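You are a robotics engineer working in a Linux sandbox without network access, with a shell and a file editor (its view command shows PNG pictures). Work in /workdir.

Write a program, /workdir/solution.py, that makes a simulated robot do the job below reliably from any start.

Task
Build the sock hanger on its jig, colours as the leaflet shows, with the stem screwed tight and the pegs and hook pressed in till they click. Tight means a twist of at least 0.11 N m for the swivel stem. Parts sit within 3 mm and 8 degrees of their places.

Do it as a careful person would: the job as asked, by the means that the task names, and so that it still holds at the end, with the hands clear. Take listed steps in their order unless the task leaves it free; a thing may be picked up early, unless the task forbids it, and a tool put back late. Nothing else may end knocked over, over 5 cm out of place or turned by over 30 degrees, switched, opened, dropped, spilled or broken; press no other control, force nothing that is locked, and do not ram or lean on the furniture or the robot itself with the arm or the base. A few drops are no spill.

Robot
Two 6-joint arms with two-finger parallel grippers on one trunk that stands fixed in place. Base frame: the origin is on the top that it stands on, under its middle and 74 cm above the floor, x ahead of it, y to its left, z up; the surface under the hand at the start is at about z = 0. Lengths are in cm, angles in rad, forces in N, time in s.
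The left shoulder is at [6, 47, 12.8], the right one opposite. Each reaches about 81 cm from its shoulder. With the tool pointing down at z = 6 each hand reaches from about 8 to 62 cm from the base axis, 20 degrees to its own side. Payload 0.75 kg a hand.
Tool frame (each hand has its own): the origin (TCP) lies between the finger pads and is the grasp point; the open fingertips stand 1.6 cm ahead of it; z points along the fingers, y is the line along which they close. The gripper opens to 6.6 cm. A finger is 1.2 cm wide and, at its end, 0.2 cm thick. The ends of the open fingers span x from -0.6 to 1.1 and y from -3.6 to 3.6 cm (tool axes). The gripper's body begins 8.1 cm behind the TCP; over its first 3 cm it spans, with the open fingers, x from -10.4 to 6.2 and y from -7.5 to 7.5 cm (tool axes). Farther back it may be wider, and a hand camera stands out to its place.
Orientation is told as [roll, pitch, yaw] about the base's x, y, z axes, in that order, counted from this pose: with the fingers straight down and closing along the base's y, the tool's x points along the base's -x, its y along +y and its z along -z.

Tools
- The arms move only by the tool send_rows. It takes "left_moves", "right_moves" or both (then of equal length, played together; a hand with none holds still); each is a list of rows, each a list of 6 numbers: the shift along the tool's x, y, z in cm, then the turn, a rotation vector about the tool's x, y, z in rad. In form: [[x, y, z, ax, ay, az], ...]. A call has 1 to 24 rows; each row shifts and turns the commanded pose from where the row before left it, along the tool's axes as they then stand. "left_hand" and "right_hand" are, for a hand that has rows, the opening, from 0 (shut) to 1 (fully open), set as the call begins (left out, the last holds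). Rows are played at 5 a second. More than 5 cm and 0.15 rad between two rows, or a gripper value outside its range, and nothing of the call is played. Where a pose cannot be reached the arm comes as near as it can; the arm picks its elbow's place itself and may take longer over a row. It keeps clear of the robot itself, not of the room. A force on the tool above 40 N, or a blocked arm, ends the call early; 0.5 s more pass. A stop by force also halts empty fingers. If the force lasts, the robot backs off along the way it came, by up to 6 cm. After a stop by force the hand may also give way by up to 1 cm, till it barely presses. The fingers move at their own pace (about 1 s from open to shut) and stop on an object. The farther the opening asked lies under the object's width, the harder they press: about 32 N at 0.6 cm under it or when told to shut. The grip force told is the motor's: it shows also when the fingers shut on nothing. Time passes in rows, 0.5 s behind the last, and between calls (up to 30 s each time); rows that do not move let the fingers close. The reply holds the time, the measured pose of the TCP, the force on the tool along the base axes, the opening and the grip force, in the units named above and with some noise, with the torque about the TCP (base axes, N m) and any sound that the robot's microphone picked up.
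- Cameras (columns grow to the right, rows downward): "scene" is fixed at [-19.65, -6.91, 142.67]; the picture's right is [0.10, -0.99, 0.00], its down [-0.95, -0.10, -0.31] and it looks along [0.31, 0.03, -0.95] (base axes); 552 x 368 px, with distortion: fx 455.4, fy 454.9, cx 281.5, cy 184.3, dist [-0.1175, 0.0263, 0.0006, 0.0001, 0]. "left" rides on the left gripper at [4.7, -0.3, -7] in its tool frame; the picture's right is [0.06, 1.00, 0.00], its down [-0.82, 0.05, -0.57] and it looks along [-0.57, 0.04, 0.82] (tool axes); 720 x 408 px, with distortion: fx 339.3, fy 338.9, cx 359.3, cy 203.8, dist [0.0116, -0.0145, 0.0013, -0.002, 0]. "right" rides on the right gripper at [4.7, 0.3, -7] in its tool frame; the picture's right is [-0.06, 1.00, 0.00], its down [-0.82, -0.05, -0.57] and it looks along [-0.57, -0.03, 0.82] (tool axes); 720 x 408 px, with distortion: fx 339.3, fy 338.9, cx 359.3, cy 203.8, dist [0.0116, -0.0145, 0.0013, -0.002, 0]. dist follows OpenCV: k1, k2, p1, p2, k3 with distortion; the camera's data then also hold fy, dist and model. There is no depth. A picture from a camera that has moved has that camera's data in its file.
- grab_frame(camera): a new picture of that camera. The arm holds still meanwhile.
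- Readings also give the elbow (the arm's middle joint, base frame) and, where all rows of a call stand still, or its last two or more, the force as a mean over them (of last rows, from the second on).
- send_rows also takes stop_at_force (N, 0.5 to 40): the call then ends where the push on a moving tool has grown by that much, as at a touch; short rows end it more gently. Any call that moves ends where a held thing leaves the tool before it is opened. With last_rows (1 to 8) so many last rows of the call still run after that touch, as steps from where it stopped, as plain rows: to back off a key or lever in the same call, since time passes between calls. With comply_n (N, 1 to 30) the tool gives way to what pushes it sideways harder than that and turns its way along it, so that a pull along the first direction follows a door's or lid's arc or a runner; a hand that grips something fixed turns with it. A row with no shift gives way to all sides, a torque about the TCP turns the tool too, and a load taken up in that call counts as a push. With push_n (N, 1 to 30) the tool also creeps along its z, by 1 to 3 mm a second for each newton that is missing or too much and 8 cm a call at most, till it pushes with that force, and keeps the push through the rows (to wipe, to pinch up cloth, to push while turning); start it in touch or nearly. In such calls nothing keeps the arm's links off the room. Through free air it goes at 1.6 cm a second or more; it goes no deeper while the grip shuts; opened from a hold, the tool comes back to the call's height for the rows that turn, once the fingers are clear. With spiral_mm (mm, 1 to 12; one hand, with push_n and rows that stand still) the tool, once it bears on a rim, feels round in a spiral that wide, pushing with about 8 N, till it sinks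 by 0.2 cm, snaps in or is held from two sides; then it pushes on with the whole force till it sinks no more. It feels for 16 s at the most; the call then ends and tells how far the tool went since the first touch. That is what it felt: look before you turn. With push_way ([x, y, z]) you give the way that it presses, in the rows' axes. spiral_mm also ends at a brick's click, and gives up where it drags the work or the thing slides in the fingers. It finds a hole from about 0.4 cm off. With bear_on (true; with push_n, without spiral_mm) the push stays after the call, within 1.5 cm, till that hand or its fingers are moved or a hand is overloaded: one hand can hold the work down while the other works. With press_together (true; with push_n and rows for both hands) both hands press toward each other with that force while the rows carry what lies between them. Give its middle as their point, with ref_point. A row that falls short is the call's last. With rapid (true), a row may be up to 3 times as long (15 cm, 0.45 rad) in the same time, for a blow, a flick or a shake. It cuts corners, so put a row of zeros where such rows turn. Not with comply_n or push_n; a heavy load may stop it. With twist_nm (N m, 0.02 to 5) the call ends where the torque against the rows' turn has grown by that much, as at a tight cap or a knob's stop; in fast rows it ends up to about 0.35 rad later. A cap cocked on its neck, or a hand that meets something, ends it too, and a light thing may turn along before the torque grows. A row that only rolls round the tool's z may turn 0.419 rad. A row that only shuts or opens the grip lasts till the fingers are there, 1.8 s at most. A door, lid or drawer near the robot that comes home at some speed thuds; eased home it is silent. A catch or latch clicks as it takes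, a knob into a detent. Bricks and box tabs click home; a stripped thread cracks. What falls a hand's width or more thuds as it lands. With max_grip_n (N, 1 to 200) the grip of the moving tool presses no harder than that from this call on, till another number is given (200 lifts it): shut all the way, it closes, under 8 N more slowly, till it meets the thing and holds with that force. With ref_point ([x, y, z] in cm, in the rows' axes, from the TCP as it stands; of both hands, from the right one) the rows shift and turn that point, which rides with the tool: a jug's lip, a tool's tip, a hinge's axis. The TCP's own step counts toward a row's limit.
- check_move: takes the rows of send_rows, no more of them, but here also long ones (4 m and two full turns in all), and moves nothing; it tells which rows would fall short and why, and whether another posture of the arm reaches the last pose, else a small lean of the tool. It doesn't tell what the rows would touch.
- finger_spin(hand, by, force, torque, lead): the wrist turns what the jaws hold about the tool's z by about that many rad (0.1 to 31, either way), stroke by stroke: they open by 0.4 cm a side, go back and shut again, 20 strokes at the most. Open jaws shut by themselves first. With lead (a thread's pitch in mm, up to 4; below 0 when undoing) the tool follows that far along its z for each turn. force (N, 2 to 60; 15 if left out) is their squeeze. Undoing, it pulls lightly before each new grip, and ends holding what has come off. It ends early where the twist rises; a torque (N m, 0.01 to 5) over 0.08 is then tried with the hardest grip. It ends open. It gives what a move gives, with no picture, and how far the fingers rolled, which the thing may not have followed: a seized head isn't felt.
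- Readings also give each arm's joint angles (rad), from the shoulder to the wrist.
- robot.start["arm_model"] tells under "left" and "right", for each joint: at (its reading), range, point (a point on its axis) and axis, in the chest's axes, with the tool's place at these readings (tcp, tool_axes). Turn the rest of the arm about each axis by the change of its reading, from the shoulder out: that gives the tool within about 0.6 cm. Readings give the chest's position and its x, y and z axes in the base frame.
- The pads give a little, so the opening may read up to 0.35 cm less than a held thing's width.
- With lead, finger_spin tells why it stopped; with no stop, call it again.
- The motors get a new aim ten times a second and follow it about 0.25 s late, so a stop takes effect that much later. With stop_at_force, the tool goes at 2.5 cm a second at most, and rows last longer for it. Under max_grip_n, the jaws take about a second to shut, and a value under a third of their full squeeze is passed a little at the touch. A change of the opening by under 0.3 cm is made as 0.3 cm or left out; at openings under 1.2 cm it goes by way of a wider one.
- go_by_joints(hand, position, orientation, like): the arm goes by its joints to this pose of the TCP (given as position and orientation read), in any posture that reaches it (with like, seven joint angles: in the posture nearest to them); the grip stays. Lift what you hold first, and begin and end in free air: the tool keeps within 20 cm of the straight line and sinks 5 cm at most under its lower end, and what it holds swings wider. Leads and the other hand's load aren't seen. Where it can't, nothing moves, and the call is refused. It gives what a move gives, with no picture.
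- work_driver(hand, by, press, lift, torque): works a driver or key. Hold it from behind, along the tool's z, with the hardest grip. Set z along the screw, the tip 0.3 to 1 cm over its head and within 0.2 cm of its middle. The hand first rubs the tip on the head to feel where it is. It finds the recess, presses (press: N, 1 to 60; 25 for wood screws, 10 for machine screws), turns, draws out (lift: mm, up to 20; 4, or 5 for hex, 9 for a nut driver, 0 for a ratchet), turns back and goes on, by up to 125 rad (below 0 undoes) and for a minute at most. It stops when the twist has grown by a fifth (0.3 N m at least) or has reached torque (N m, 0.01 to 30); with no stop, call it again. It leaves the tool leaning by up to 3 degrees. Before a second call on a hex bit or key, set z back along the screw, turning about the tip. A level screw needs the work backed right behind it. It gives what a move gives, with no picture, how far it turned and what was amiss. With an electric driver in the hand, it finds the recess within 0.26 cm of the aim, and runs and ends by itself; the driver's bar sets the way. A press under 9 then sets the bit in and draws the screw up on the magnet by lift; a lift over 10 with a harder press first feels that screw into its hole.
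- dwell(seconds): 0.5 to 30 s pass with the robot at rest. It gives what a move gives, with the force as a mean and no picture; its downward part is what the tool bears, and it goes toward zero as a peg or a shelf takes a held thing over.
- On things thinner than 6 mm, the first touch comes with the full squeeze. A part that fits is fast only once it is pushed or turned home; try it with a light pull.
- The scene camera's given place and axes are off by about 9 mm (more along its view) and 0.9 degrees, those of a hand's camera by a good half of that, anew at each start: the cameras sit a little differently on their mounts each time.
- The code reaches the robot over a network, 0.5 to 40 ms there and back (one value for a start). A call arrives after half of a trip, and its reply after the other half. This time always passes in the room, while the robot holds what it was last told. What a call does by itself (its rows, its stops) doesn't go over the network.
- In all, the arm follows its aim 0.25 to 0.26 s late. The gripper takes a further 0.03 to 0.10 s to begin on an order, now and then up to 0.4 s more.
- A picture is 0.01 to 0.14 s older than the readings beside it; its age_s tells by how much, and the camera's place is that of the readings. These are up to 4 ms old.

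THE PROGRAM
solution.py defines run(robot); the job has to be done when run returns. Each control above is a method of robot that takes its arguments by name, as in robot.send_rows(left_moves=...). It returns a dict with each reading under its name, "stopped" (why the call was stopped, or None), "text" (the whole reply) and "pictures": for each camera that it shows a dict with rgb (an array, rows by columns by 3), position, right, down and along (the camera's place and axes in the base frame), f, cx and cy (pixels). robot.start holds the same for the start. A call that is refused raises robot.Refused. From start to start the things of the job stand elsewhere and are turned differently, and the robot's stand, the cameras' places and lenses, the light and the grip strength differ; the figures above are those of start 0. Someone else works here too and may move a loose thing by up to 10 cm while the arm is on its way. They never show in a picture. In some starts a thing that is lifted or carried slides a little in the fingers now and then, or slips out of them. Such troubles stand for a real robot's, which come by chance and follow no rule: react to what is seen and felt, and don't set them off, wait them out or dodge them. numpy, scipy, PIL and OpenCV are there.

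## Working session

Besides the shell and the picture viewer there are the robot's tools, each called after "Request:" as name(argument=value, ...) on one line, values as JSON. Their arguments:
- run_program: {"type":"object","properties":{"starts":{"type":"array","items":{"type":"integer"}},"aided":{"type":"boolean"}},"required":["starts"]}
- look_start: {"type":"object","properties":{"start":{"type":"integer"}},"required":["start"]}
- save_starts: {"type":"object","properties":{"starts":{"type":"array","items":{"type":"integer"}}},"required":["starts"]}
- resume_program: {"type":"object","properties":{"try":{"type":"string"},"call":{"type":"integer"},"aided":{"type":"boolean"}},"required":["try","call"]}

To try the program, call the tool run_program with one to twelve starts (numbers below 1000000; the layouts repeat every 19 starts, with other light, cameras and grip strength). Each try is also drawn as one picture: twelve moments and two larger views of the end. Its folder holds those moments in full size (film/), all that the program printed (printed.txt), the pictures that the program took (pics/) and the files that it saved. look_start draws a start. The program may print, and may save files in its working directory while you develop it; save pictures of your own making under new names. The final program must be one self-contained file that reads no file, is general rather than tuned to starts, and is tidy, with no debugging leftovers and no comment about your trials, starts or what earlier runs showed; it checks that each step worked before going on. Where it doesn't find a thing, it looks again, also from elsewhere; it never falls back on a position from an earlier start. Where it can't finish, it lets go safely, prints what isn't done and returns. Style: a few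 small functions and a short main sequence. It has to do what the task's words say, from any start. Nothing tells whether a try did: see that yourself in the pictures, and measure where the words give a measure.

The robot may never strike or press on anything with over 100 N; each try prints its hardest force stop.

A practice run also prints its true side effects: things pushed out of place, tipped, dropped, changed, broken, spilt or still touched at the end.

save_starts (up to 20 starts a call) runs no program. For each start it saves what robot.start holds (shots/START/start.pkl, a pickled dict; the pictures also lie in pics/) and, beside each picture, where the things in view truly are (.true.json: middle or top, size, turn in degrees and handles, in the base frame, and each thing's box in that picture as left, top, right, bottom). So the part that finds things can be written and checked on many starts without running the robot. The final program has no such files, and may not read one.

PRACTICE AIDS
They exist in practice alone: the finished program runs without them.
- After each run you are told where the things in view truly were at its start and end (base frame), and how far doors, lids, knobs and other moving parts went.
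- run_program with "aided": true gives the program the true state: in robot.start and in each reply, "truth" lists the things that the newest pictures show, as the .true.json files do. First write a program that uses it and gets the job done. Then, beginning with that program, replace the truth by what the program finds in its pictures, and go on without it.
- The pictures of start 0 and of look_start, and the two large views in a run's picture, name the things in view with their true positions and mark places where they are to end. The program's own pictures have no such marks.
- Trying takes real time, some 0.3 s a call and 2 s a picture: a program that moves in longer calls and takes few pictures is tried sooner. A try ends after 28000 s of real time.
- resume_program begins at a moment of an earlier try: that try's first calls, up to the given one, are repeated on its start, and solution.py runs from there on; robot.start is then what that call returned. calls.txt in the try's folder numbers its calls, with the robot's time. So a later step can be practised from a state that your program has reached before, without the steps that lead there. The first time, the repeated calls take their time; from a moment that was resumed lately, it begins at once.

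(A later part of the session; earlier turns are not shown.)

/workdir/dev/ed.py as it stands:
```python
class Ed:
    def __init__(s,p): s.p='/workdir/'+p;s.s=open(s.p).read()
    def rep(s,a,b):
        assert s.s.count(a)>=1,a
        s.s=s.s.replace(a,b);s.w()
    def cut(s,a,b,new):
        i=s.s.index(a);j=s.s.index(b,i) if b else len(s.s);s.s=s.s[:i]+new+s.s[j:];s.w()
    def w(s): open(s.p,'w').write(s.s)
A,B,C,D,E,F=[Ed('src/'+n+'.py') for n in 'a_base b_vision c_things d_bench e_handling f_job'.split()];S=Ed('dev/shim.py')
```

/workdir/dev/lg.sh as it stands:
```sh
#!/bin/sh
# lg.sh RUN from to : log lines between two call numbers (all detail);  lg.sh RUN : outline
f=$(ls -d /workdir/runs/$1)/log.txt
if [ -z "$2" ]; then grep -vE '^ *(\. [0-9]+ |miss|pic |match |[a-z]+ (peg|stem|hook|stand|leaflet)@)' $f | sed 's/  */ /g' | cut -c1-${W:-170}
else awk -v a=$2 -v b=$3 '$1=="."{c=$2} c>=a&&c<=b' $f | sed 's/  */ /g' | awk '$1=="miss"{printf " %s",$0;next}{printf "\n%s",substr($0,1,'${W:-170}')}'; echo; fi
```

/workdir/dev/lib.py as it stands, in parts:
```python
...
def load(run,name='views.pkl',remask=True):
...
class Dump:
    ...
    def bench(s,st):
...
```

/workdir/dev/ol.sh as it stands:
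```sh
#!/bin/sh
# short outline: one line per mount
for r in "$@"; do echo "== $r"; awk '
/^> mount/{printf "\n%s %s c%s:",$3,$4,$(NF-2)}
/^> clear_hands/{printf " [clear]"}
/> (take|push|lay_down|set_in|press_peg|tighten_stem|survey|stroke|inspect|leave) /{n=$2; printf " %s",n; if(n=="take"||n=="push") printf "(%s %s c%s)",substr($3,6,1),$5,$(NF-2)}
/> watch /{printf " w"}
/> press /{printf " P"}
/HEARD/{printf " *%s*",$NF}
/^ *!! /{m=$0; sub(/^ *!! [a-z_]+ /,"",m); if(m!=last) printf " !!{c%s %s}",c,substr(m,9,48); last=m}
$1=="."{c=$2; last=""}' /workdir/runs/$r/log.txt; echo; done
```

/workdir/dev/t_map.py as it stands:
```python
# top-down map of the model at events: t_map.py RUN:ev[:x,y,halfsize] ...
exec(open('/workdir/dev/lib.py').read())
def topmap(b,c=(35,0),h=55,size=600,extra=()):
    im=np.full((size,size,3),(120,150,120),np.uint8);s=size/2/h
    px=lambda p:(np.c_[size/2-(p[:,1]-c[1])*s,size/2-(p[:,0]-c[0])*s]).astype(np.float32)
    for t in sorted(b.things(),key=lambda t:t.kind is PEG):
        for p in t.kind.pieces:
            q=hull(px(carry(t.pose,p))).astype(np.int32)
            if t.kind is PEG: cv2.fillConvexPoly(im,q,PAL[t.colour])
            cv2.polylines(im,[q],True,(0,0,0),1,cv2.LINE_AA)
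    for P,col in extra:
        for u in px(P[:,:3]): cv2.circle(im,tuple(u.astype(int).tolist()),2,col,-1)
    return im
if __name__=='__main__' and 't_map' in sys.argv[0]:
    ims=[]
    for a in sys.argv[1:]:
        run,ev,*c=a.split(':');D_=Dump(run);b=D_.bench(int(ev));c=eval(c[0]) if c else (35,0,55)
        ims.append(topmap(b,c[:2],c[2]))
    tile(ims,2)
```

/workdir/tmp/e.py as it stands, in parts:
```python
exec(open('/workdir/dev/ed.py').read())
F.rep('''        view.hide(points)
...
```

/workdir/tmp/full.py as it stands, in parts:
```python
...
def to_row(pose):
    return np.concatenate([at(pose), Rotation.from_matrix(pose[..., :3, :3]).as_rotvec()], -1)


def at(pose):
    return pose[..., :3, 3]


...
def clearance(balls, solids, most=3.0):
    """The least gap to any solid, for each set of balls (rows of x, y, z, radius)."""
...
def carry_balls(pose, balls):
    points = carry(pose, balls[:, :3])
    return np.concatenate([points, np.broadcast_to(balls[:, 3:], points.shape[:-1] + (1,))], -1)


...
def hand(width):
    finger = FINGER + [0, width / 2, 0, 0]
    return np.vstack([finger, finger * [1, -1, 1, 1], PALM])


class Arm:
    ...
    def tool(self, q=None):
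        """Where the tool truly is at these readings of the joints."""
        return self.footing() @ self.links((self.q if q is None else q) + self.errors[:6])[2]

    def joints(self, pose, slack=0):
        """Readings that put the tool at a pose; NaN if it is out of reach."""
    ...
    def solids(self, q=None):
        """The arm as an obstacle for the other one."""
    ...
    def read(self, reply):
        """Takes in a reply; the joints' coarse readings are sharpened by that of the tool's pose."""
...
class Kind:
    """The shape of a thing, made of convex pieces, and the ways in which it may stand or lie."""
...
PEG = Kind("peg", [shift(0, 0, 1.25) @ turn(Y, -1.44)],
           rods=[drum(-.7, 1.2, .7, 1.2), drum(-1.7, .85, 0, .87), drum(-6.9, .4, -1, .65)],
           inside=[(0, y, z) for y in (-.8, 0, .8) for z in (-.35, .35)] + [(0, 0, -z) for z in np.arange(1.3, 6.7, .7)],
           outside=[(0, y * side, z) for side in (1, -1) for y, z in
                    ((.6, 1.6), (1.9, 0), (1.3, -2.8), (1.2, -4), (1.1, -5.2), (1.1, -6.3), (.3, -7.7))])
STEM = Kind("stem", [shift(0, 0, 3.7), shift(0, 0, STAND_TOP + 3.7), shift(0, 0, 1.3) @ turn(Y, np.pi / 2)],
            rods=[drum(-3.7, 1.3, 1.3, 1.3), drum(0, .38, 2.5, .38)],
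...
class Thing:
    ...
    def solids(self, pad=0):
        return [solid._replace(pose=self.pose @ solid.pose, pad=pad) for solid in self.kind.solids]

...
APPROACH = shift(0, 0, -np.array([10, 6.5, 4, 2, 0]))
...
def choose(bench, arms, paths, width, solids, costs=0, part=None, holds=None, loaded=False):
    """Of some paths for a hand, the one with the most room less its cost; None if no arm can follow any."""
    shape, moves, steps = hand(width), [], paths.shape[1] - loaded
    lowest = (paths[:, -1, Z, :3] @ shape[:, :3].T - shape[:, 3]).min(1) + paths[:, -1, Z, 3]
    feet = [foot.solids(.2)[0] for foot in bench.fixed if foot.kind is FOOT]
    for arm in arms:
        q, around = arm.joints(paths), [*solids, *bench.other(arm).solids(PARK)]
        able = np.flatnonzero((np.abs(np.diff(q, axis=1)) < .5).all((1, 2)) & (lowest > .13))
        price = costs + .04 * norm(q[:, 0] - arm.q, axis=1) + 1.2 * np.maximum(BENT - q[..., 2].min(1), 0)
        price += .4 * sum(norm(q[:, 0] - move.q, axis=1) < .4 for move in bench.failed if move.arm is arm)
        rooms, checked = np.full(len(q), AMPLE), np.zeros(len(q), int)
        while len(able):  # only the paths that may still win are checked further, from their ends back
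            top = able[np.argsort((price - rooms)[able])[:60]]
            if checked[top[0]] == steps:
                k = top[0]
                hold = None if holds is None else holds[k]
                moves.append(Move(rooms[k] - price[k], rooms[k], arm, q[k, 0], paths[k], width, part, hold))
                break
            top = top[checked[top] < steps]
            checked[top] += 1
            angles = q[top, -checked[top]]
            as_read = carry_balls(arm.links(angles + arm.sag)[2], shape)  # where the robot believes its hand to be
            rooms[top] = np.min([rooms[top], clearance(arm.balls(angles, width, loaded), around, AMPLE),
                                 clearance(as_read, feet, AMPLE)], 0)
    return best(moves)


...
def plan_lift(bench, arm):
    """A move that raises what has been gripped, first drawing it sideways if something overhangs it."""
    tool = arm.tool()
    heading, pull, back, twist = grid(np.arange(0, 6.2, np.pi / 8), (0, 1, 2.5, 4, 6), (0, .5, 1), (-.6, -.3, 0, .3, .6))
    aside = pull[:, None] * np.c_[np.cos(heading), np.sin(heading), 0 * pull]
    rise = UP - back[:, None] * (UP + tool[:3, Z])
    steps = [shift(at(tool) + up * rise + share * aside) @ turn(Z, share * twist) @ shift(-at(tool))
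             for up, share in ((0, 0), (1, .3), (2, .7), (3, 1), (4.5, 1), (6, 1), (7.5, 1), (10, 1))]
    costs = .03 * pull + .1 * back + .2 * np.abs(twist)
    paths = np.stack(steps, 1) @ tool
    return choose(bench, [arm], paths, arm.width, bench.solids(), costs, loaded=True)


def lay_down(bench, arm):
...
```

```bash
cd /workdir && python - <<'E'
exec(open('dev/ed.py').read())
C.rep('''STEM = Kind("stem"''','''PEG.balls = np.insert(PEG.balls, 4, (0, 0, -6.7, .4), 0)  # the very tip of its tail, which catches under edges
STEM = Kind("stem"''')
E.rep('''    costs = .03 * pull + .1 * back + .2 * np.abs(twist)
    paths = np.stack(steps, 1) @ tool
''','''    paths = np.stack(steps, 1) @ tool
    rooms = clearance(carry_balls(paths[:, 3:] @ arm.hold, arm.load.kind.balls), bench.solids(), 1.5)
    costs = .03 * pull + .1 * back + .2 * np.abs(twist) + .6 * (1.5 - rooms.min(1))  # a held part may hang lower
''')
E
cat > dev/t_lift.py <<'E'
exec(open('/workdir/dev/lib.py').read())
for run in sys.argv[1:]:
    D_=Dump(run)
    for k,e in enumerate(D_.ev):
        if e['name']!='plan_lift': continue
        b=D_.bench(k);a=b.arms[e['args'][1]=='right']
        if not a.load: continue
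        m=plan_lift(b,a)
        if m is None: print(run,k,'NONE');continue
        r=clearance(carry_balls(m.poses@a.hold,a.load.kind.balls),b.solids(),3)
        d=at(m.poses[-1])-at(m.poses[0])
        if norm(d[:2])>.3 or r.min()<1.5 or m.room<.6: print(run,k,a.load,'room %.2f'%m.room,d,'twist %.1f'%to_row(inv(m.poses[0])@m.poses[-1])[5],r)
E
OMP_NUM_THREADS=1 python dev/t_lift.py 042_start74 042_start72 042_start60 042_start65 042_start73 042_start63
```

```text
042_start74 25 red peg room 0.47 [ 1.77 -1.77 10.  ] twist -0.6 [-0.43  0.56  1.01  2.17  2.07  1.8   1.85  3.  ]
042_start74 39 red peg room 0.80 [-0.92 -0.38 10.  ] twist -0.0 [3. 3. 3. 3. 3. 3. 3. 3.]
042_start74 53 red peg room 0.71 [ 0.  1. 10.] twist 0.0 [0.83 1.12 1.5  1.79 1.79 1.79 1.92 2.71]
042_start74 73 white peg room 0.80 [ 0.  0. 10.] twist 0.0 [1.3  1.49 1.49 1.49 1.49 1.49 1.74 3.  ]
042_start74 96 white peg room 0.80 [-2.31  0.96 10.  ] twist 0.0 [0.17 0.86 1.78 2.47 2.47 2.47 2.49 3.  ]
042_start74 126 white peg room 0.80 [ 1.  0. 10.] twist -0.0 [0.85 1.05 1.35 1.59 1.59 1.59 1.86 3.  ]
042_start74 177 yellow peg room 0.80 [ 0.71  0.71 10.  ] twist -0.3 [-0.17  0.92  2.36  3.    2.67  2.42  2.45  3.  ]
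042_start72 11 red peg room 0.80 [ 0.96  2.31 10.  ] twist 0.0 [0.01 0.85 2.22 3.   3.   3.   3.   3.  ]
042_start72 27 NONE
042_start72 39 red peg room 0.80 [-0.71  0.71 10.  ] twist -0.0 [0.07 0.83 1.82 2.8  3.   3.   3.   3.  ]
042_start72 53 red peg room 0.80 [ 0.96 -2.31 10.  ] twist -0.0 [0.02 0.88 2.01 3.   3.   3.   3.   3.  ]
042_start72 79 yellow peg room 0.80 [ 0.71  0.71 10.  ] twist -0.0 [0.63 0.89 1.24 1.51 1.51 1.51 1.75 3.  ]
042_start72 93 red peg room 0.80 [-2.31  0.96 10.  ] twist 0.0 [0.29 0.87 1.77 2.33 1.88 1.87 2.16 3.  ]
042_start72 127 white peg room 0.80 [ 0.  0. 10.] twist -0.3 [0.46 1.06 1.85 2.42 2.42 2.42 2.49 3.  ]
042_start72 141 white peg room 0.80 [ 0.  0. 10.] twist 0.0 [1.34 1.35 1.68 2.29 2.29 2.29 1.98 2.7 ]
042_start72 169 white peg room 0.80 [ 0.  0. 10.] twist -0.0 [1.19 1.32 1.56 2.02 3.   3.   3.   3.  ]
042_start72 217 yellow peg room 0.80 [ 1.77 -1.77 10.  ] twist 0.0 [0.19 1.07 2.27 3.   2.21 1.94 1.99 3.  ]
042_start72 251 black stem room 0.45 [ 0.  0. 10.] twist -0.0 [-0.55  0.45  1.45  2.45  3.    3.    3.    3.  ]
042_start72 269 blue hook room 0.36 [ 0.  0. 10.] twist -0.0 [-0.64  0.36  1.36  2.36  3.    3.    3.    3.  ]
042_start60 10 red peg room 0.77 [ 0.  0. 10.] twist -0.3 [-0.13  0.77  1.16  1.57  1.57  1.54  1.58  3.  ]
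042_start60 52 red peg room 0.80 [ 1.77 -1.77 10.  ] twist 0.0 [0.44 1.25 2.25 2.43 1.99 1.98 2.25 3.  ]
042_start60 58 NONE
042_start60 117 white peg room 0.80 [-0.92 -0.38 10.  ] twist 0.0 [0.16 0.93 1.91 2.89 3.   3.   3.   3.  ]
042_start60 137 yellow peg room 0.80 [ 0.  0. 10.] twist -0.3 [0.25 1.01 2.15 3.   2.07 1.77 1.81 3.  ]
042_start60 231 black stem room 0.43 [ 0.  0. 10.] twist 0.0 [-0.57  0.43  1.43  2.43  3.    3.    3.    3.  ]
042_start60 249 blue hook room 0.35 [ 0.  0. 10.] twist 0.0 [-0.65  0.35  1.35  2.35  3.    3.    3.    3.  ]
042_start65 44 red peg room 0.80 [-0.71  0.71 10.  ] twist 0.0 [0.77 1.07 1.47 1.77 1.77 1.77 1.79 3.  ]
042_start65 84 white peg room 0.46 [ 0. -1. 10.] twist 0.6 [-0.54  0.46  1.58  2.96  1.9   1.54  1.57  3.  ]
042_start65 98 white peg room 0.80 [ 0.92 -0.38 10.  ] twist 0.0 [0.62 1.09 1.85 2.64 3.   3.   3.   3.  ]
042_start65 126 white peg room 0.80 [-0.38  0.92 10.  ] twist 0.3 [0.66 0.9  1.29 1.63 1.63 1.63 1.66 3.  ]
042_start65 204 yellow peg room 0.47 [-2.43 -2.28  9.93] twist 0.3 [-0.04  0.47  1.2   1.75  1.71  1.68  1.57  2.27]
042_start65 247 yellow peg room 0.80 [-1.69 -2.26  9.61] twist -0.0 [2.1  2.74 2.89 2.52 2.33 2.15 2.31 3.  ]
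042_start65 267 black stem room 0.29 [ 0.  0. 10.] twist -0.0 [-0.71  0.29  1.29  2.29  3.    3.    3.    3.  ]
042_start65 285 blue hook room 0.37 [ 0.  0. 10.] twist 0.0 [-0.63  0.37  1.37  2.37  3.    3.    3.    3.  ]
042_start73 12 red peg room 0.80 [ 0.  0. 10.] twist 0.0 [0.72 1.02 1.69 2.53 3.   3.   3.   3.  ]
042_start73 42 red peg room 0.80 [ 2.31  0.96 10.  ] twist 0.0 [-0.17  0.89  1.48  2.01  1.5   1.49  1.81  3.  ]
042_start73 62 red peg room 0.80 [-0.71  0.71 10.  ] twist -0.0 [1.34 1.6  1.96 2.2  2.2  2.2  2.24 3.  ]
042_start73 96 white peg room 0.80 [-1.  0. 10.] twist -0.0 [1.06 1.1  1.52 2.14 2.14 2.14 1.95 2.71]
042_start73 110 white peg room 0.80 [ 0.  -2.5 10. ] twist -0.0 [0.27 1.48 2.82 2.88 2.49 2.48 2.72 3.  ]
042_start73 132 yellow peg room 0.78 [-0.92  0.38 10.  ] twist -0.3 [-0.06  0.78  1.95  2.85  2.85  2.85  2.89  3.  ]
042_start73 209 yellow peg room 0.80 [ 0.  0. 10.] twist -0.3 [0.47 0.91 1.56 2.08 2.08 2.08 2.12 3.  ]
042_start73 283 yellow peg room 0.80 [-0.38 -0.92 10.  ] twist 0.0 [3. 3. 3. 3. 3. 3. 3. 3.]
042_start73 303 black stem room 0.34 [ 0.  0. 10.] twist -0.0 [-0.66  0.34  1.34  2.34  3.    3.    3.    3.  ]
042_start73 321 blue hook room 0.38 [ 0.  0. 10.] twist 0.0 [-0.62  0.38  1.38  2.38  3.    3.    3.    3.  ]
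042_start63 10 red peg room 0.69 [-4.24  4.24 10.  ] twist -0.3 [-0.42  0.69  2.36  3.    3.    3.    3.    3.  ]
042_start63 66 red peg room 0.80 [ 0.92  0.38 10.  ] twist -0.0 [2.98 3.   3.   3.   3.   3.   3.   3.  ]
042_start63 100 white peg room 0.77 [-0.  6. 10.] twist -0.6 [-0.49  0.77  3.    3.    3.    3.    3.    3.  ]
042_start63 128 white peg room 0.53 [ 4.  0. 10.] twist 0.6 [0.17 0.53 0.58 2.63 3.   3.   3.   3.  ]
042_start63 156 yellow peg room 0.80 [-2.31  0.96 10.  ] twist 0.0 [-0.09  0.8   2.09  3.    3.    3.    3.    3.  ]
042_start63 176 yellow peg room 0.80 [-2.83 -2.83 10.  ] twist -0.0 [-0.3   0.89  2.49  3.    3.    2.77  2.77  3.  ]
042_start63 202 yellow peg room 0.80 [ 0.71  0.71 10.  ] twist 0.0 [1.03 1.16 1.65 1.65 1.65 1.65 1.67 2.86]
042_start63 222 black stem room 0.16 [ 0.  0. 10.] twist 0.0 [-0.84  0.16  1.16  2.16  3.    3.    3.    3.  ]
042_start63 240 blue hook room 0.30 [ 0.  0. 10.] twist 0.0 [-0.7  0.3  1.3  2.3  3.   3.   3.   3. ]
```

```bash
cd /workdir && cat > tmp/t.py <<'E'
exec(open('/workdir/dev/lib.py').read())
for run,k in (('042_start72',27),('042_start60',58)):
    D_=Dump(run);e=D_.ev[k];b=D_.bench(k);a=b.arms[e['args'][1]=='right']
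    print(a.q,a.joints(a.tool()),a.joints(a.tool()@APPROACH),a.tool(), (hand(a.width)[:,:3]@a.tool()[2,:3]+a.tool()[2,3]).min())
E
OMP_NUM_THREADS=1 python tmp/t.py; sh dev/ol.sh 042_start72 042_start60 042_start63 042_start65 042_start69 042_start73 | grep -E '==|!!' | cut -c1-330
```

```text
[ 0.95 -0.04  2.54  1.25  0.35  1.18] [nan nan nan nan nan nan] [[ 0.78 -0.45  2.55  0.7   0.7   1.66]
 [ 0.85 -0.31  2.56  0.81  0.55  1.57]
 [ 0.89 -0.21  2.56  0.94  0.46  1.46]
 [ 0.92 -0.12  2.56  1.08  0.4   1.34]
 [  nan   nan   nan   nan   nan   nan]] [[-0.31 -0.95  0.   18.75]
 [-0.79  0.25 -0.56 17.1 ]
 [ 0.53 -0.17 -0.83  2.17]
 [ 0.    0.    0.    1.  ]] 0.3978881011375066
[ 1.23 -0.03  2.46  0.46  0.35  2.33] [nan nan nan nan nan nan] [[ 1.15 -0.4   2.44  0.23  0.73  2.54]
 [ 1.18 -0.28  2.47  0.27  0.59  2.51]
 [ 1.2  -0.19  2.47  0.32  0.49  2.46]
 [ 1.21 -0.11  2.47  0.38  0.42  2.41]
 [  nan   nan   nan   nan   nan   nan]] [[ 0.01 -1.    0.   14.85]
 [-0.9  -0.01 -0.43 15.52]
 [ 0.43  0.   -0.9   2.11]
 [ 0.    0.    0.    1.  ]] 0.4867706987672711
== 042_start72
red peg(-4.2,4.2) c181: take(l 0.45 c189) !!{c197 'the red peg cannot be lifted')} [clear]
== 042_start60
red peg(4.2,-4.2) c217: take(l 0.80 c220) lay_down take(l 0.80 c237) !!{c244 'the red peg cannot be lifted')} [clear]
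== 042_start63
red peg(4.2,4.2) c100: take(r 0.79 c103) !!{c111 'something is in the way of the right hand')} [clear] lay_down
== 042_start65
yellow peg(8.1,8.1) c453: take(l 0.39 c457) !!{c463 "stopped in row 5 (left hand): the force on the } [clear]
yellow peg(8.1,-8.1) c803: !!{c804 'the part was not found')} [clear]
== 042_start69
blue hook(0.0,0.0) c1009: !!{c1010 'the blue hook is not where it was')} [clear]
blue hook(0.0,0.0) c1014: inspect survey !!{c1064 'the blue hook is not where it was')} [clear]
blue hook(0.0,0.0) c1068: inspect survey !!{c1118 'the blue hook is not where it was')} [clear]
== 042_start73
yellow peg(-8.1,8.1) c720: take(l 0.80 c723) set_in *one* !!{c732 'stopped in row 4 (left hand): the held thing le} [clear]
yellow peg(8.1,-8.1) c923: !!{c923 'the part was not found')} [clear]
yellow peg(8.1,-8.1) c926: inspect survey !!{c1040 'the part was not found')} [clear]
yellow peg(8.1,-8.1) c1044: inspect survey !!{c1157 'the part was not found')} [clear]
yellow peg(8.1,-8.1) c1161: inspect survey !!{c1275 'the part was not found')} [clear]
yellow peg(8.1,-8.1) c1279: inspect survey !!{c1394 'the part was not found')} [clear]
yellow peg(8.1,-8.1) c1398: inspect survey !!{c1512 'the part was not found')} [clear]
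```

```bash
cd /workdir && python - <<'E'
exec(open('dev/ed.py').read())
E.rep("q, around = arm.joints(paths), [","q, around = arm.joints(paths, slack=.05 * loaded), [")
E
W=200 sh dev/lg.sh 042_start63 102 124; W=200 sh dev/lg.sh 042_start65 453 468
```

```text
 . 103 174.9 r 2 [ 20.31 -12.92 12.13] F [2.2, 3.7, -0.7] Tz -0.05 w 3.31 0.1 q [-0.17 1.44 -0.51] 
 > take Move(right room 0.79 score 0.81 w3.3 to [ 20.65 -15.01 2.38] z[ 0.04 -0.21 -0.98] q[ 1.26 0.22 1.67 -0.16 1.44 -0.51] red peg@[ 20.72 -15.46 1.25][-0.17 0.98 0.13]) call 103 ev 9
 . 104 177.2 r 7 [ 20.38 -13.64 8.96] F [0.7, 1.1, 1.9] Tz 0.02 w 3.31 0.0 q [-0.17 1.32 -0.51]   miss [-0.03 -0.02 0.23]
 . 105 179.1 r 6 [ 20.59 -14.15 6.39] F [0.1, 0.1, 1.2] Tz 0.0 w 3.31 0.0 q [-0.17 1.24 -0.5 ]   miss [0.09 0. 0.11]
 . 106 180.6 r 5 [ 20.51 -14.53 4.35] F [-1.0, 0.4, 0.8] Tz 0.03 w 3.31 0.0 q [-0.18 1.18 -0.5 ]   miss [-0.06 0.05 0.02]
 . 107 182.1 r 5 [ 20.77 -15.04 2.4 ] F [-0.4, 0.4, 2.2] Tz -0.06 w 3.31 0.1 q [-0.18 1.12 -0.49]   miss [ 0.13 -0.04 0.02]
 . 108 183.2 r 2 [ 20.82 -15.06 2.38] F [0.0, 1.7, 4.6] Tz -0.07 w 2.23 33.3 q [-0.18 1.12 -0.49] 
 > plan_lift right call 108 ev 10
 < plan_lift Move(right room 0.79 score 0.61 w2.23 to [ 16.57 -10.81 12.38] z[ 0.04 -0.21 -0.98] q[ 1.23 0.31 1.89 -0.18 1.12 -0.49] None) [-4.24 4.24 10. ] cpu 0.5
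 . 109 186.6 r 9 [ 18.84 -13.53 3.78] F [-0.3, -17.2, -2.4] Tz -0.36 w 2.23 33.6 q [-0.16 1.23 -0.41]   miss [ 0.99 -1.44 -0.59]
 . 110 188.4 r 5 [ 18.83 -13.54 3.83] F [0.5, -16.9, -4.5] Tz -0.51 w 2.23 33.1 q [-0.16 1.24 -0.41]   miss [ 0.98 -1.45 -0.54]
 . 111 190.4 r 5 [ 18.83 -13.52 3.87] F [1.1, -17.4, -4.1] Tz -0.5 w 2.23 32.7 q [-0.16 1.24 -0.41]   miss [ 0.98 -1.43 -0.51]
 !! take Trouble('something is in the way of the right hand')
 !! fetch Trouble('something is in the way of the right hand')
!! mount Trouble('something is in the way of the right hand')
> clear_hands call 111 ev 11
 . 112 191.3 r 2 [ 18.82 -13.52 3.88] F [0.5, -18.7, -3.5] Tz -0.53 w 2.23 33.2 q [-0.16 1.24 -0.41] 
 > lay_down right call 112 ev 12
 . 113 197.1 r 24 [33.41 -0.08 29.76] F [-2.2, -4.0, -1.8] Tz -0.02 w 2.23 32.4 q [-0.2 0.8 -0.54] 
 . 114 202.3 r 23 [ 11.7 -12.53 12.4 ] F [0.0, 3.0, -0.1] Tz -0.05 w 2.23 33.5 q [-0.22 1.01 -2.38] 
 . 115 206.6 r 16 [ 11.7 -12.04 3.88] F [-0.6, 1.5, 1.6] Tz -0.06 w 2.23 33.2 q [-0.27 0.72 -2.32]   miss [ 0.02 0.28 -0.1 ]
 . 116 207.7 r 3 [ 11.71 -12.45 3.94] F [0.4, 3.7, -1.3] Tz 0.01 w 2.23 32.7 q [-0.27 0.73 -2.32]   miss [ 0.03 -0.13 -0.04]
 . 117 209.3 r 4 [ 11.79 -12.26 2.65] F [0.5, 0.5, 1.6] Tz 0.01 w 2.23 33.2 q [-0.29 0.68 -2.3 ]   miss [0.11 0.06 0.17]
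 . 118 210.4 r 2 [ 11.7 -12.28 2.59] F [0.0, -0.5, 1.4] Tz -0.02 w 3.34 0.1 q [-0.28 0.68 -2.3 ] 
 . 119 212.5 r 8 [ 11.47 -12.42 12.24] F [-0.4, -0.3, -2.3] Tz -0.03 w 3.34 0.0 q [-0.21 1.01 -2.39]   miss [-0.21 -0.1 -0.24]
 . 120 go_by_joints
 . 121 218.6 r 24 [ 33.16 -31.06 28.18] F [0.0, -0.3, -2.6] Tz 0.06 w 3.34 0.0 q [-0.07 1.49 -0.73] 
 . 122 221.3 r 11 [ 33.01 -42.74 34.8 ] F [0.0, -1.1, -2.6] Tz 0.07 w 3.34 0.0 q [ 0. 1.7 -0.01] 
 . 123 go_by_joints
> mount red peg(4.2,4.2) call 123 ev 13
 > inspect red peg(4.2,4.2) call 123 ev 14
 . 124 225.0 l 11 [30.84 11.79 14.88] F [0.6, -1.1, 1.4] Tz 0.01 w 6.6 0.1 q [ 0.28 0.73 -0.21] 
 pic 45 left call 125 [26.98 19.12 18.57]

 . 453 826.0 r 6 [35.59 -7.29 18.73] F [-4.1, -5.2, -2.3] Tz 0.02 w 0.9 0.1 q [ 0.06 1.62 -1.45]   miss [-0.12 -0.13 0.05]
> mount yellow peg(8.1,8.1) call 453 ev 134
 > fetch peg yellow call 453 ev 135
 > plan_pick [yellow peg@[24.23 38.87 1.25][-0.99 0.02 0.13] yellow peg@[20.26 40.76 1.25][0.33 0.93 0.13] yellow peg@[51.8 -6.88 1.25][-0.7 0.7 0.13] yellow peg@[ 53.73 -11.72 1.25][-0.11 -0.99 0.13]
 < plan_pick [free Move(left room 0.41 score 0.23 w2.2 to [19.8 38.94 2.02] z[-0.24 -0.2 -0.95] q[ 0.1 -0.4 2.4 0.17 1.42 1.19] yellow peg@[20.26 40.76 1.25][0.33 0.93 0.13])] TRUE-EST [-0.01 0.06 -0.
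 . 454 831.2 r 21 [ 33.47 -43.95 35.22] F [2.3, 0.5, 3.1] Tz 0.02 w 0.9 0.0 q [ 0.01 1.71 -0.01] 
 . 455 835.0 l 16 [22.6 41.05 11.64] F [2.4, -1.6, 0.7] Tz -0.08 w 3.33 0.2 q [0.17 1.41 1.18] 
 pic 81 left call 456 [23.26 38.17 18.6 ]
 > check view81 call 456 ev 137
 < check [0, 0, 4] cpu 0.4
 > plan_pick [yellow peg@[24.28 38.96 1.25][-0.99 0.01 0.13] yellow peg@[20.31 40.93 1.25][0.34 0.93 0.13] yellow peg@[51.8 -6.88 1.25][-0.7 0.7 0.13] yellow peg@[ 53.73 -11.72 1.25][-0.11 -0.99 0.13]
 < plan_pick [free Move(left room 0.39 score 0.27 w2.2 to [19.84 39.12 2.02] z[-0.24 -0.2 -0.95] q[ 0.1 -0.4 2.4 0.16 1.42 1.18] yellow peg@[20.31 40.93 1.25][0.34 0.93 0.13])] TRUE-EST [-0.05 -0.12 -
 . 457 836.9 l 2 [22.31 41.18 11.55] F [0.5, 0.9, 0.5] Tz -0.03 w 2.22 0.0 q [0.16 1.42 1.18] 
 > take Move(left room 0.39 score 0.27 w2.2 to [19.84 39.12 2.02] z[-0.24 -0.2 -0.95] q[ 0.1 -0.4 2.4 0.16 1.42 1.18] yellow peg@[20.31 40.93 1.25][0.34 0.93 0.13]) call 457 ev 139
 . 458 839.0 l 7 [21.44 40.25 8.16] F [0.5, 1.1, 1.4] Tz -0.04 w 2.22 0.0 q [0.18 1.28 1.19]   miss [ 0.03 -0.15 -0.04]
 . 459 840.8 l 6 [20.86 39.83 5.75] F [1.2, -0.1, 1.7] Tz -0.02 w 2.22 0.0 q [0.2 1.17 1.18]   miss [ 0.05 -0.09 -0.07]
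 . 460 842.3 l 5 [20.4 39.52 3.93] F [0.9, 0.8, 1.5] Tz -0.11 w 2.22 0.0 q [0.21 1.09 1.18]   miss [0.07 0. 0.01]
 . 461 843.9 l 5 [19.89 39.21 2.34] F [-0.3, -1.3, -2.6] Tz 0.09 w 2.22 0.1 q [0.24 1.01 1.16] STOP stopped in row 5 (left hand): the force on the tool changed by as much as was asked; the commanded p  miss [0.05 0.08 0.31]
 . 462 844.8 l 2 [19.91 39.21 2.36] F [-1.4, -0.3, -2.4] Tz 0.04 w 2.22 0.1 q [0.24 1.01 1.15] 
 . 463 846.9 l 8 [22.39 41.08 12. ] F [-1.2, -0.5, -2.0] Tz 0.09 w 2.22 0.1 q [0.16 1.43 1.19]   miss [ 0.12 -0.01 0.48]
 !! take Stopped("stopped in row 5 (left hand): the force on the tool changed by as much as was asked; the commanded pose now lies on the row's line, as far along as the tool got")
 !! fetch Stopped("stopped in row 5 (left hand): the force on the tool changed by as much as was asked; the commanded pose now lies on the row's line, as far along as the tool got")
!! mount Stopped("stopped in row 5 (left hand): the force on the tool changed by as much as was asked; the commanded pose now lies on the row's line, as far along as the tool got")
> clear_hands call 463 ev 140
 . 464 850.7 l 16 [34.48 41.48 35.01] F [-3.5, -0.4, -3.1] Tz 0.04 w 2.22 0.0 q [-0. 1.7 0.01] 
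 . 465 go_by_joints
 . 466 go_by_joints
> mount yellow peg(8.1,8.1) call 466 ev 141
 > inspect yellow peg(8.1,8.1) call 466 ev 142
 . 467 855.6 l 14 [41.43 20.65 13.96] F [0.3, -1.1, 2.3] Tz 0.04 w 6.57 0.0 q [ 0.67 1.22 -0.95] 
 pic 82 left call 468 [38.95 27.15 17.26]
```

```bash
cd /workdir && OMP_NUM_THREADS=1 python dev/t_map.py 042_start63:9:22,-15,20 042_start65:139:22,38,20 && cat dev/t_see.py dev/t_s6.py
```

```text
# crops of all views since a given view showing a place: t_see.py RUN ev x y firstview lastview
exec(open('/workdir/dev/lib.py').read())
run,ev=sys.argv[1],int(sys.argv[2]);p=np.array([float(sys.argv[3]),float(sys.argv[4]),1]);D_=Dump(run);b=D_.bench(ev);ims=[]
for n in range(int(sys.argv[5]),int(sys.argv[6])+1):
    v=D_.view(n);u=v.project(p[None])[0]
    if (u>10).all() and (u<np.array(v.size)-10).all() and v.clear[int(u[1]),int(u[0])] and norm(at(v.pose)-p)<48:
        s=norm(at(v.pose)-p)/339*18
        im=crop(v,p,draw(v,[t for t in b.loose]),(300,300),s);cv2.putText(im,str(n),(3,14),0,.5,(255,255,255));ims.append(im)
        T=[t for t in D_.true(v,'peg')];T=min(T,key=lambda t:norm(t-p)) if T else None
print(T,[at(t.pose@shift(0,0,-3.1)) for t in b.loose if t.kind is PEG and norm(at(t.pose)-p)<6])
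tile(ims[:12],4)
# replay the first stage of each run's first survey (and chosen later ones); error statistics
exec(open('/workdir/dev/lib.py').read())
import os
if os.environ.get('P'): exec(open(os.environ['P']).read())
MID={'peg':-3.1,'stem':-.6,'hook':3.2,'stand':-3.1};ALL={}
for run in sys.argv[1:]:
    run,*which=run.split(':');D_=Dump(run);S_=[e for e,E_ in enumerate(D_.ev) if E_['name']=='survey']
    for w in which or [0]:
        e=S_[int(w)]+1;first=D_.ev[e-1]['view'];b=D_.bench(e);V=[D_.view(n) for n in range(first,D_.ev[e]['view'])];t=time.time();miss=b.find_things(V)
        T={}
        for v in V:
            for x in v.truth: T[x['name'],tuple(np.round(np.array(x['centre'])/1.).tolist())]=(x['name'],carry(D_.W,np.array([x['centre']]))[0])
        out=[]
        for th in b.loose:
            if th.kind is LEAFLET: continue
            c=at(th.pose@shift(0,0,MID[th.kind.name]));d=min([norm((p-c)[:2]) for n,p in T.values() if n.endswith(th.kind.name)] or [99]);ALL.setdefault(str(th),[]).append(d)
            if d>.6: out.append('%s %s off %.1f'%(th,c,d))
        lack=[(k.name,c) for k,c,n in WANTED if len(b.all(k,c))+sum((p.kind,p.colour)==(k,c) for p in b.placed.values())<n]
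        if lack or out: print(run,w,'missing',lack,out,flush=True)
for k,d in ALL.items(): print(k,len(d),'median %.2f p90 %.2f'%(np.median(d),np.percentile(d,90)),end='; ')
```

View /workdir/tmp/a.png

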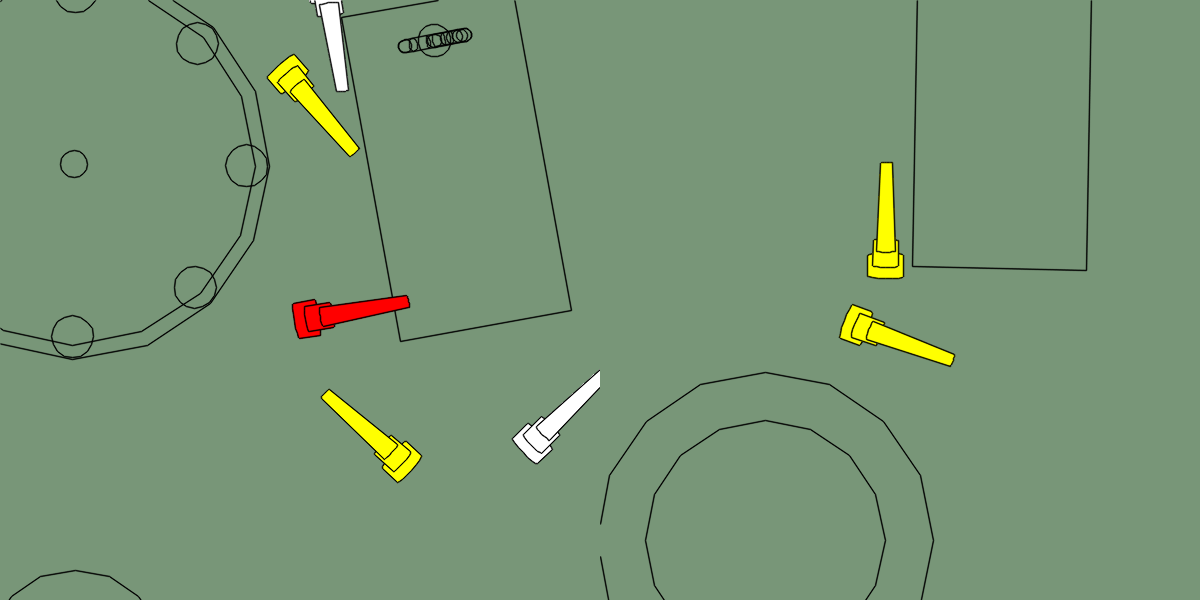

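```bash
cd /workdir && W=230 sh dev/lg.sh 042_start69 | grep -A400 'mount blue hook' | grep -E 'check|plan_pick|survey|!!' | cut -c1-260 | head -30; grep -E 'hook@' runs/042_start69/log.txt | grep -v plan_pick | head
```

```text
 > plan_pick [blue hook@[ 42.4 -32.32 8.9 ][0. 0. 1.]] call 1009 ev 298
 < plan_pick [take Move(right room 0.80 score 0.82 w4.2 to [ 42.4 -32.67 10.07] z[ 0.01 0.44 -0.9 ] q[ 0.04 0.03 1.74 0.46 1.35 -1.6 ] blue hook@[ 42.4 -32.32 8.9 ][0. 0. 1.])] TRUE? cpu 0.0
 > check view151 call 1011 ev 299
 !! check Trouble('the blue hook is not where it was')
 !! fetch Trouble('the blue hook is not where it was')
!! mount Trouble('the blue hook is not where it was')
 > survey call 1019 ev 303
 < survey 
 > plan_pick [blue hook@[ 36.65 -48.46 1.5 ][0. 0. 1.]] call 1063 ev 306
 < plan_pick [take Move(right room 0.55 score 0.68 w4.2 to [ 36.65 -48.24 2.4 ] z[-0.01 -0.44 -0.9 ] q[ 0.38 0.01 2.02 -0.43 1.29 2.12] blue hook@[ 36.65 -48.46 1.5 ][0. 0. 1.])] TRUE-EST [ 2.03 -3.09 -3.9 ] tilt 96/0 cpu 0.0
 > check view174 call 1065 ev 307
 !! check Trouble('the blue hook is not where it was')
 !! fetch Trouble('the blue hook is not where it was')
!! mount Trouble('the blue hook is not where it was')
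 > survey call 1073 ev 311
 < survey 
 > plan_pick [blue hook@[ 36.62 -48.6 1.5 ][0. 0. 1.]] call 1117 ev 314
 < plan_pick [take Move(right room 0.62 score 0.35 w4.2 to [ 36.63 -48.38 2.4 ] z[-0.02 -0.44 -0.9 ] q[ 0.37 0.02 2.01 -0.43 1.29 2.14] blue hook@[ 36.62 -48.6 1.5 ][0. 0. 1.])] TRUE-EST [ 2.05 -2.96 -3.9 ] tilt 96/0 cpu 0.0
 > check view197 call 1119 ev 315
 !! check Trouble('the blue hook is not where it was')
 !! fetch Trouble('the blue hook is not where it was')
!! mount Trouble('the blue hook is not where it was')
 > survey call 1127 ev 319
 < survey 
 > plan_pick [blue hook@[ 39.2 -54.8 1.1][-0.14 0.99 -0.09]] call 1171 ev 322
 < plan_pick [take Move(right room -0.09 score -0.01 w4.2 to [ 39.11 -54.18 1.78] z[ 0.07 -0.5 -0.87] q[ 0.25 0.01 2.09 -0.58 1.14 -1.19] blue hook@[ 39.2 -54.8 1.1][-0.14 0.99 -0.09])] TRUE-EST [-0.11 0.06 -0.01] tilt 96/95 cpu 0
 > check view220 call 1173 ev 323
 < check [0, 0, 0] cpu 0.3
 > plan_pick [blue hook@[ 39.18 -54.8 1.1 ][-0.14 0.99 -0.09]] call 1173 ev 324
 < plan_pick [take Move(right room -0.09 score 0.05 w4.2 to [ 39.09 -54.18 1.78] z[ 0.07 -0.5 -0.87] q[ 0.25 0.01 2.09 -0.58 1.14 -1.19] blue hook@[ 39.18 -54.8 1.1 ][-0.14 0.99 -0.09])] TRUE-EST [-0.09 0.06 -0.01] tilt 96/95 cpu 
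            blue hook@[ 42.4  -32.31   8.9 ][0. 0. 1.]
            blue hook@[ 42.4  -32.32   8.9 ][0. 0. 1.]
            blue hook@[ 36.65 -48.46   1.5 ][0. 0. 1.]
            blue hook@[ 36.62 -48.6    1.5 ][0. 0. 1.]
            blue hook@[ 39.2 -54.8   1.1][-0.14  0.99 -0.09]
  > take  Move(right room -0.09 score 0.05 w4.2 to [ 39.09 -54.18   1.78] z[ 0.07 -0.5  -0.87] q[ 0.25  0.01  2.09 -0.58  1.14 -1.19] blue hook@[ 39.18 -54.8    1.1 ][-0.14  0.99 -0.09]) call 1174 ev 325
  < watch  blue hook@[36.14 -5.55 17.88][ 0. -0.  1.] hold [0.49 0.   0.75] [-0.91  0.   -0.42] TRUE-EST [0.08 0.01 0.12] tilt 2/0 cpu 0.5
  < watch  blue hook@[35.89 -5.3  16.08][-0.01  0.01  1.  ] hold [0.58 0.   0.67] [-0.91  0.   -0.41] TRUE-EST [0.07 0.03 0.22] tilt 1/1 cpu 0.4
```

```bash
cd /workdir && cat > tmp/t.py <<'E'
exec(open('/workdir/dev/lib.py').read())
D_=Dump('042_start69');last=None
for n,v in enumerate(D_.d['views']):
    for t in v['truth']:
        if t['name'].endswith('hook'):
            if last is None or norm(np.array(t['centre'])-last)>.4: print(n,v['call'],t['centre'],t['tilt'])
            last=np.array(t['centre']);ln=n
    if n in (120,130,140,145,150,151): print('  at view',n,'last seen',ln)
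E
OMP_NUM_THREADS=1 python tmp/t.py; grep -E 'HEARD' runs/042_start69/log.txt | grep -v snap | cut -c1-200; ls runs/042_start69; W=200 sh dev/lg.sh 042_start69 1005 1014
```

```text
0 3 [42.8, -32.0, 12.1] 0
108 581 [39.4, -51.3, 0.8] 96
  at view 120 last seen 120
  at view 130 last seen 130
  at view 140 last seen 140
  at view 145 last seen 145
  at view 150 last seen 150
  at view 151 last seen 151
221 1191 [38.0, -10.3, 26.3] 2
222 1193 [36.4, -5.3, 21.2] 2
223 1197 [36.1, -5.0, 19.5] 1
calls.txt
dump.pkl
film
film.png
log.txt
pics
printed.txt
solution.py

 . 1005 2022.3 l 14 [31.16 2.36 16.37] F [-0.2, -0.1, 1.1] Tz -0.01 w 6.59 0.0 q [ 0.21 0.81 -0.08] 
 pic 149 left call 1006 [27.54 8.83 19.9 ]
 . 1007 2025.8 l 15 [34.02 42.87 34.33] F [-1.1, -0.8, -1.6] Tz -0.06 w 6.59 0.1 q [ 0. 1.69 -0.01] 
 . 1008 2029.6 r 15 [ 33.51 -13.36 16.42] F [-0.3, -0.2, 2.2] Tz 0.04 w 6.56 0.1 q [ 0.92 1.37 -0.56] 
 pic 150 right call 1009 [ 32.67 -20.38 20.32]
 match black stem 0.86 seen 1.00
 < inspect black stem@[35.86 -5.24 12.39][-0. -0.02 1. ] TRUE-EST [-0.03 -0.01 0.11] tilt 0/1 cpu 0.7
> mount blue hook(0.0,0.0) call 1009 ev 296
 > fetch hook blue call 1009 ev 297
 > plan_pick [blue hook@[ 42.4 -32.32 8.9 ][0. 0. 1.]] call 1009 ev 298
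 < plan_pick [take Move(right room 0.80 score 0.82 w4.2 to [ 42.4 -32.67 10.07] z[ 0.01 0.44 -0.9 ] q[ 0.04 0.03 1.74 0.46 1.35 -1.6 ] blue hook@[ 42.4 -32.32 8.9 ][0. 0. 1.])] TRUE? cpu 0.0
 . 1010 2032.9 r 13 [ 42.44 -36.73 18.63] F [5.5, -0.2, 0.9] Tz -0.01 w 4.16 0.0 q [ 0.48 1.34 -1.61] 
 pic 151 right call 1011 [ 41.6 -43.78 22.48]
 > check view151 call 1011 ev 299
 !! check Trouble('the blue hook is not where it was')
 !! fetch Trouble('the blue hook is not where it was')
!! mount Trouble('the blue hook is not where it was')
> clear_hands call 1011 ev 300
 . 1012 go_by_joints
 . 1013 2037.2 r 15 [ 33.18 -43.65 34.34] F [0.9, -0.7, -1.8] Tz 0.07 w 4.16 0.0 q [ 0.02 1.69 -0.02] 
 . 1014 go_by_joints
> mount blue hook(0.0,0.0) call 1014 ev 301
 > inspect blue hook(0.0,0.0) call 1014 ev 302
```

```bash
cd /workdir && cat > tmp/t.py <<'E'
exec(open('/workdir/dev/lib.py').read())
D_=Dump('042_start69');last=None
for n,v in enumerate(D_.d['views'][95:112],95):
    print(n,v['call'],v['arm'],[(t['name'],t['centre'],t.get('tilt')) for t in v['truth'] if t['name'].endswith(('hook','stand'))])
E
OMP_NUM_THREADS=1 python tmp/t.py; sh dev/ol.sh 042_start69 | cut -c1-250; cat runs/042_start69/printed.txt
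```

```text
95 439 left [('swivel hook', [42.8, -32.0, 12.1], 0), ('peg stand', [37.5, 26.2, 4.3], 0), ('peg stand', [34.5, -32.0, 4.3], 0)]
96 454 right [('swivel hook', [42.8, -32.0, 12.1], 0), ('peg stand', [34.5, -32.0, 4.3], 0), ('peg stand', [37.5, 26.2, 4.3], 0)]
97 457 right [('swivel hook', [42.8, -32.0, 12.1], 0), ('peg stand', [34.5, -32.0, 4.3], 0)]
98 462 right [('swivel hook', [42.8, -32.0, 12.1], 0), ('peg stand', [34.5, -32.0, 4.3], 0)]
99 482 left [('swivel hook', [42.8, -32.0, 12.1], 0), ('peg stand', [37.5, 26.2, 4.3], 0), ('peg stand', [34.5, -32.0, 4.3], 0)]
100 494 right [('swivel hook', [42.8, -32.0, 12.1], 0), ('peg stand', [34.5, -32.0, 4.3], 0)]
101 496 right [('swivel hook', [42.8, -32.0, 12.1], 0), ('peg stand', [34.5, -32.0, 4.3], 0)]
102 506 right [('swivel hook', [42.8, -32.0, 12.1], 0), ('peg stand', [34.5, -32.0, 4.3], 0)]
103 522 left [('swivel hook', [42.8, -32.0, 12.1], 0), ('peg stand', [37.5, 26.2, 4.3], 0), ('peg stand', [34.5, -32.0, 4.3], 0)]
104 535 right [('swivel hook', [42.8, -32.0, 12.1], 0), ('peg stand', [37.5, 26.2, 4.3], 0), ('peg stand', [34.5, -32.0, 4.3], 0)]
105 537 right [('swivel hook', [42.8, -32.0, 12.1], 0), ('peg stand', [37.5, 26.2, 4.3], 0), ('peg stand', [34.5, -32.0, 4.3], 0)]
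106 542 right [('swivel hook', [42.8, -32.0, 12.1], 0), ('peg stand', [37.5, 26.2, 4.3], 0), ('peg stand', [34.5, -32.0, 4.3], 0)]
107 562 right [('swivel hook', [42.8, -32.0, 12.1], 0), ('peg stand', [34.5, -32.0, 4.3], 0), ('peg stand', [37.5, 26.2, 4.3], 0)]
108 581 right [('swivel hook', [39.4, -51.3, 0.8], 96), ('peg stand', [34.3, -32.1, 4.3], 0)]
109 595 left [('swivel hook', [39.4, -51.3, 0.8], 96), ('peg stand', [37.5, 26.2, 4.3], 0)]
110 598 left [('swivel hook', [39.4, -51.3, 0.8], 96), ('peg stand', [37.5, 26.2, 4.3], 0)]
111 604 left [('swivel hook', [39.4, -51.3, 0.8], 96), ('peg stand', [37.5, 26.2, 4.3], 0)]
== 042_start69
 survey
red peg(4.2,4.2) c99: take(r 0.80 c106) lay_down take(r 0.80 c124) set_in w w leave press_peg P *snap*
red peg(-4.2,4.2) c164: take(l 0.67 c168) lay_down push(l 0.80 c186) take(l 0.67 c203) lay_down take(l 0.80 c221) set_in w w leave press_peg P *snap*
red peg(-4.2,-4.2) c258: push(r 0.75 c262) push(r 0.80 c278) push(r 0.80 c292) take(r 0.67 c310) lay_down take(r 0.80 c329) set_in w w leave press_peg P *snap*
red peg(4.2,-4.2) c364: take(l 0.80 c369) lay_down push(l 0.80 c386) survey take(l 0.80 c440) set_in w w leave press_peg P *snap*
white peg(11.5,0.0) c479: take(l 0.80 c483) set_in w w leave press_peg P *snap*
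white peg(0.0,11.5) c518: take(l 0.48 c523) set_in w w leave press_peg P *snap*
white peg(-11.5,0.0) c559: take(r 0.80 c563) lay_down take(r 0.80 c582) set_in w w leave press_peg P *snap*
white peg(-0.0,-11.5) c622: take(r 0.36 c625) lay_down take(r 0.80 c642) set_in w w leave press_peg P *snap*
yellow peg(8.1,8.1) c682: take(l 0.80 c687) set_in w w leave press_peg P *snap*
yellow peg(-8.1,8.1) c724: take(r 0.80 c728) set_in w w leave press_peg P *snap*
yellow peg(-8.1,-8.1) c766: take(r 0.80 c771) lay_down take(r 0.80 c788) set_in w w leave press_peg P *snap*
yellow peg(8.1,-8.1) c823: push(l 0.67 c829) push(l 0.73 c845) push(l 0.80 c862) take(l 0.80 c878) lay_down take(l 0.80 c895) set_in w w leave press_peg P *snap*
black stem(0.0,0.0) c931: take(l 0.80 c935) set_in w w leave tighten_stem stroke stroke stroke stroke inspect
blue hook(0.0,0.0) c1009: !!{c1010 'the blue hook is not where it was')} [clear]
blue hook(0.0,0.0) c1014: inspect survey !!{c1064 'the blue hook is not where it was')} [clear]
blue hook(0.0,0.0) c1068: inspect survey !!{c1118 'the blue hook is not where it was')} [clear]
blue hook(0.0,0.0) c1122: inspect survey take(r -0.09 c1174) set_in w w leave P *snap* leave [clear]
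Trouble: the blue hook is not where it was
Trouble: the blue hook is not where it was
Trouble: the blue hook is not where it was
The hanger is built.
calls 1218 pics 224 real 2442 cpu 310
```

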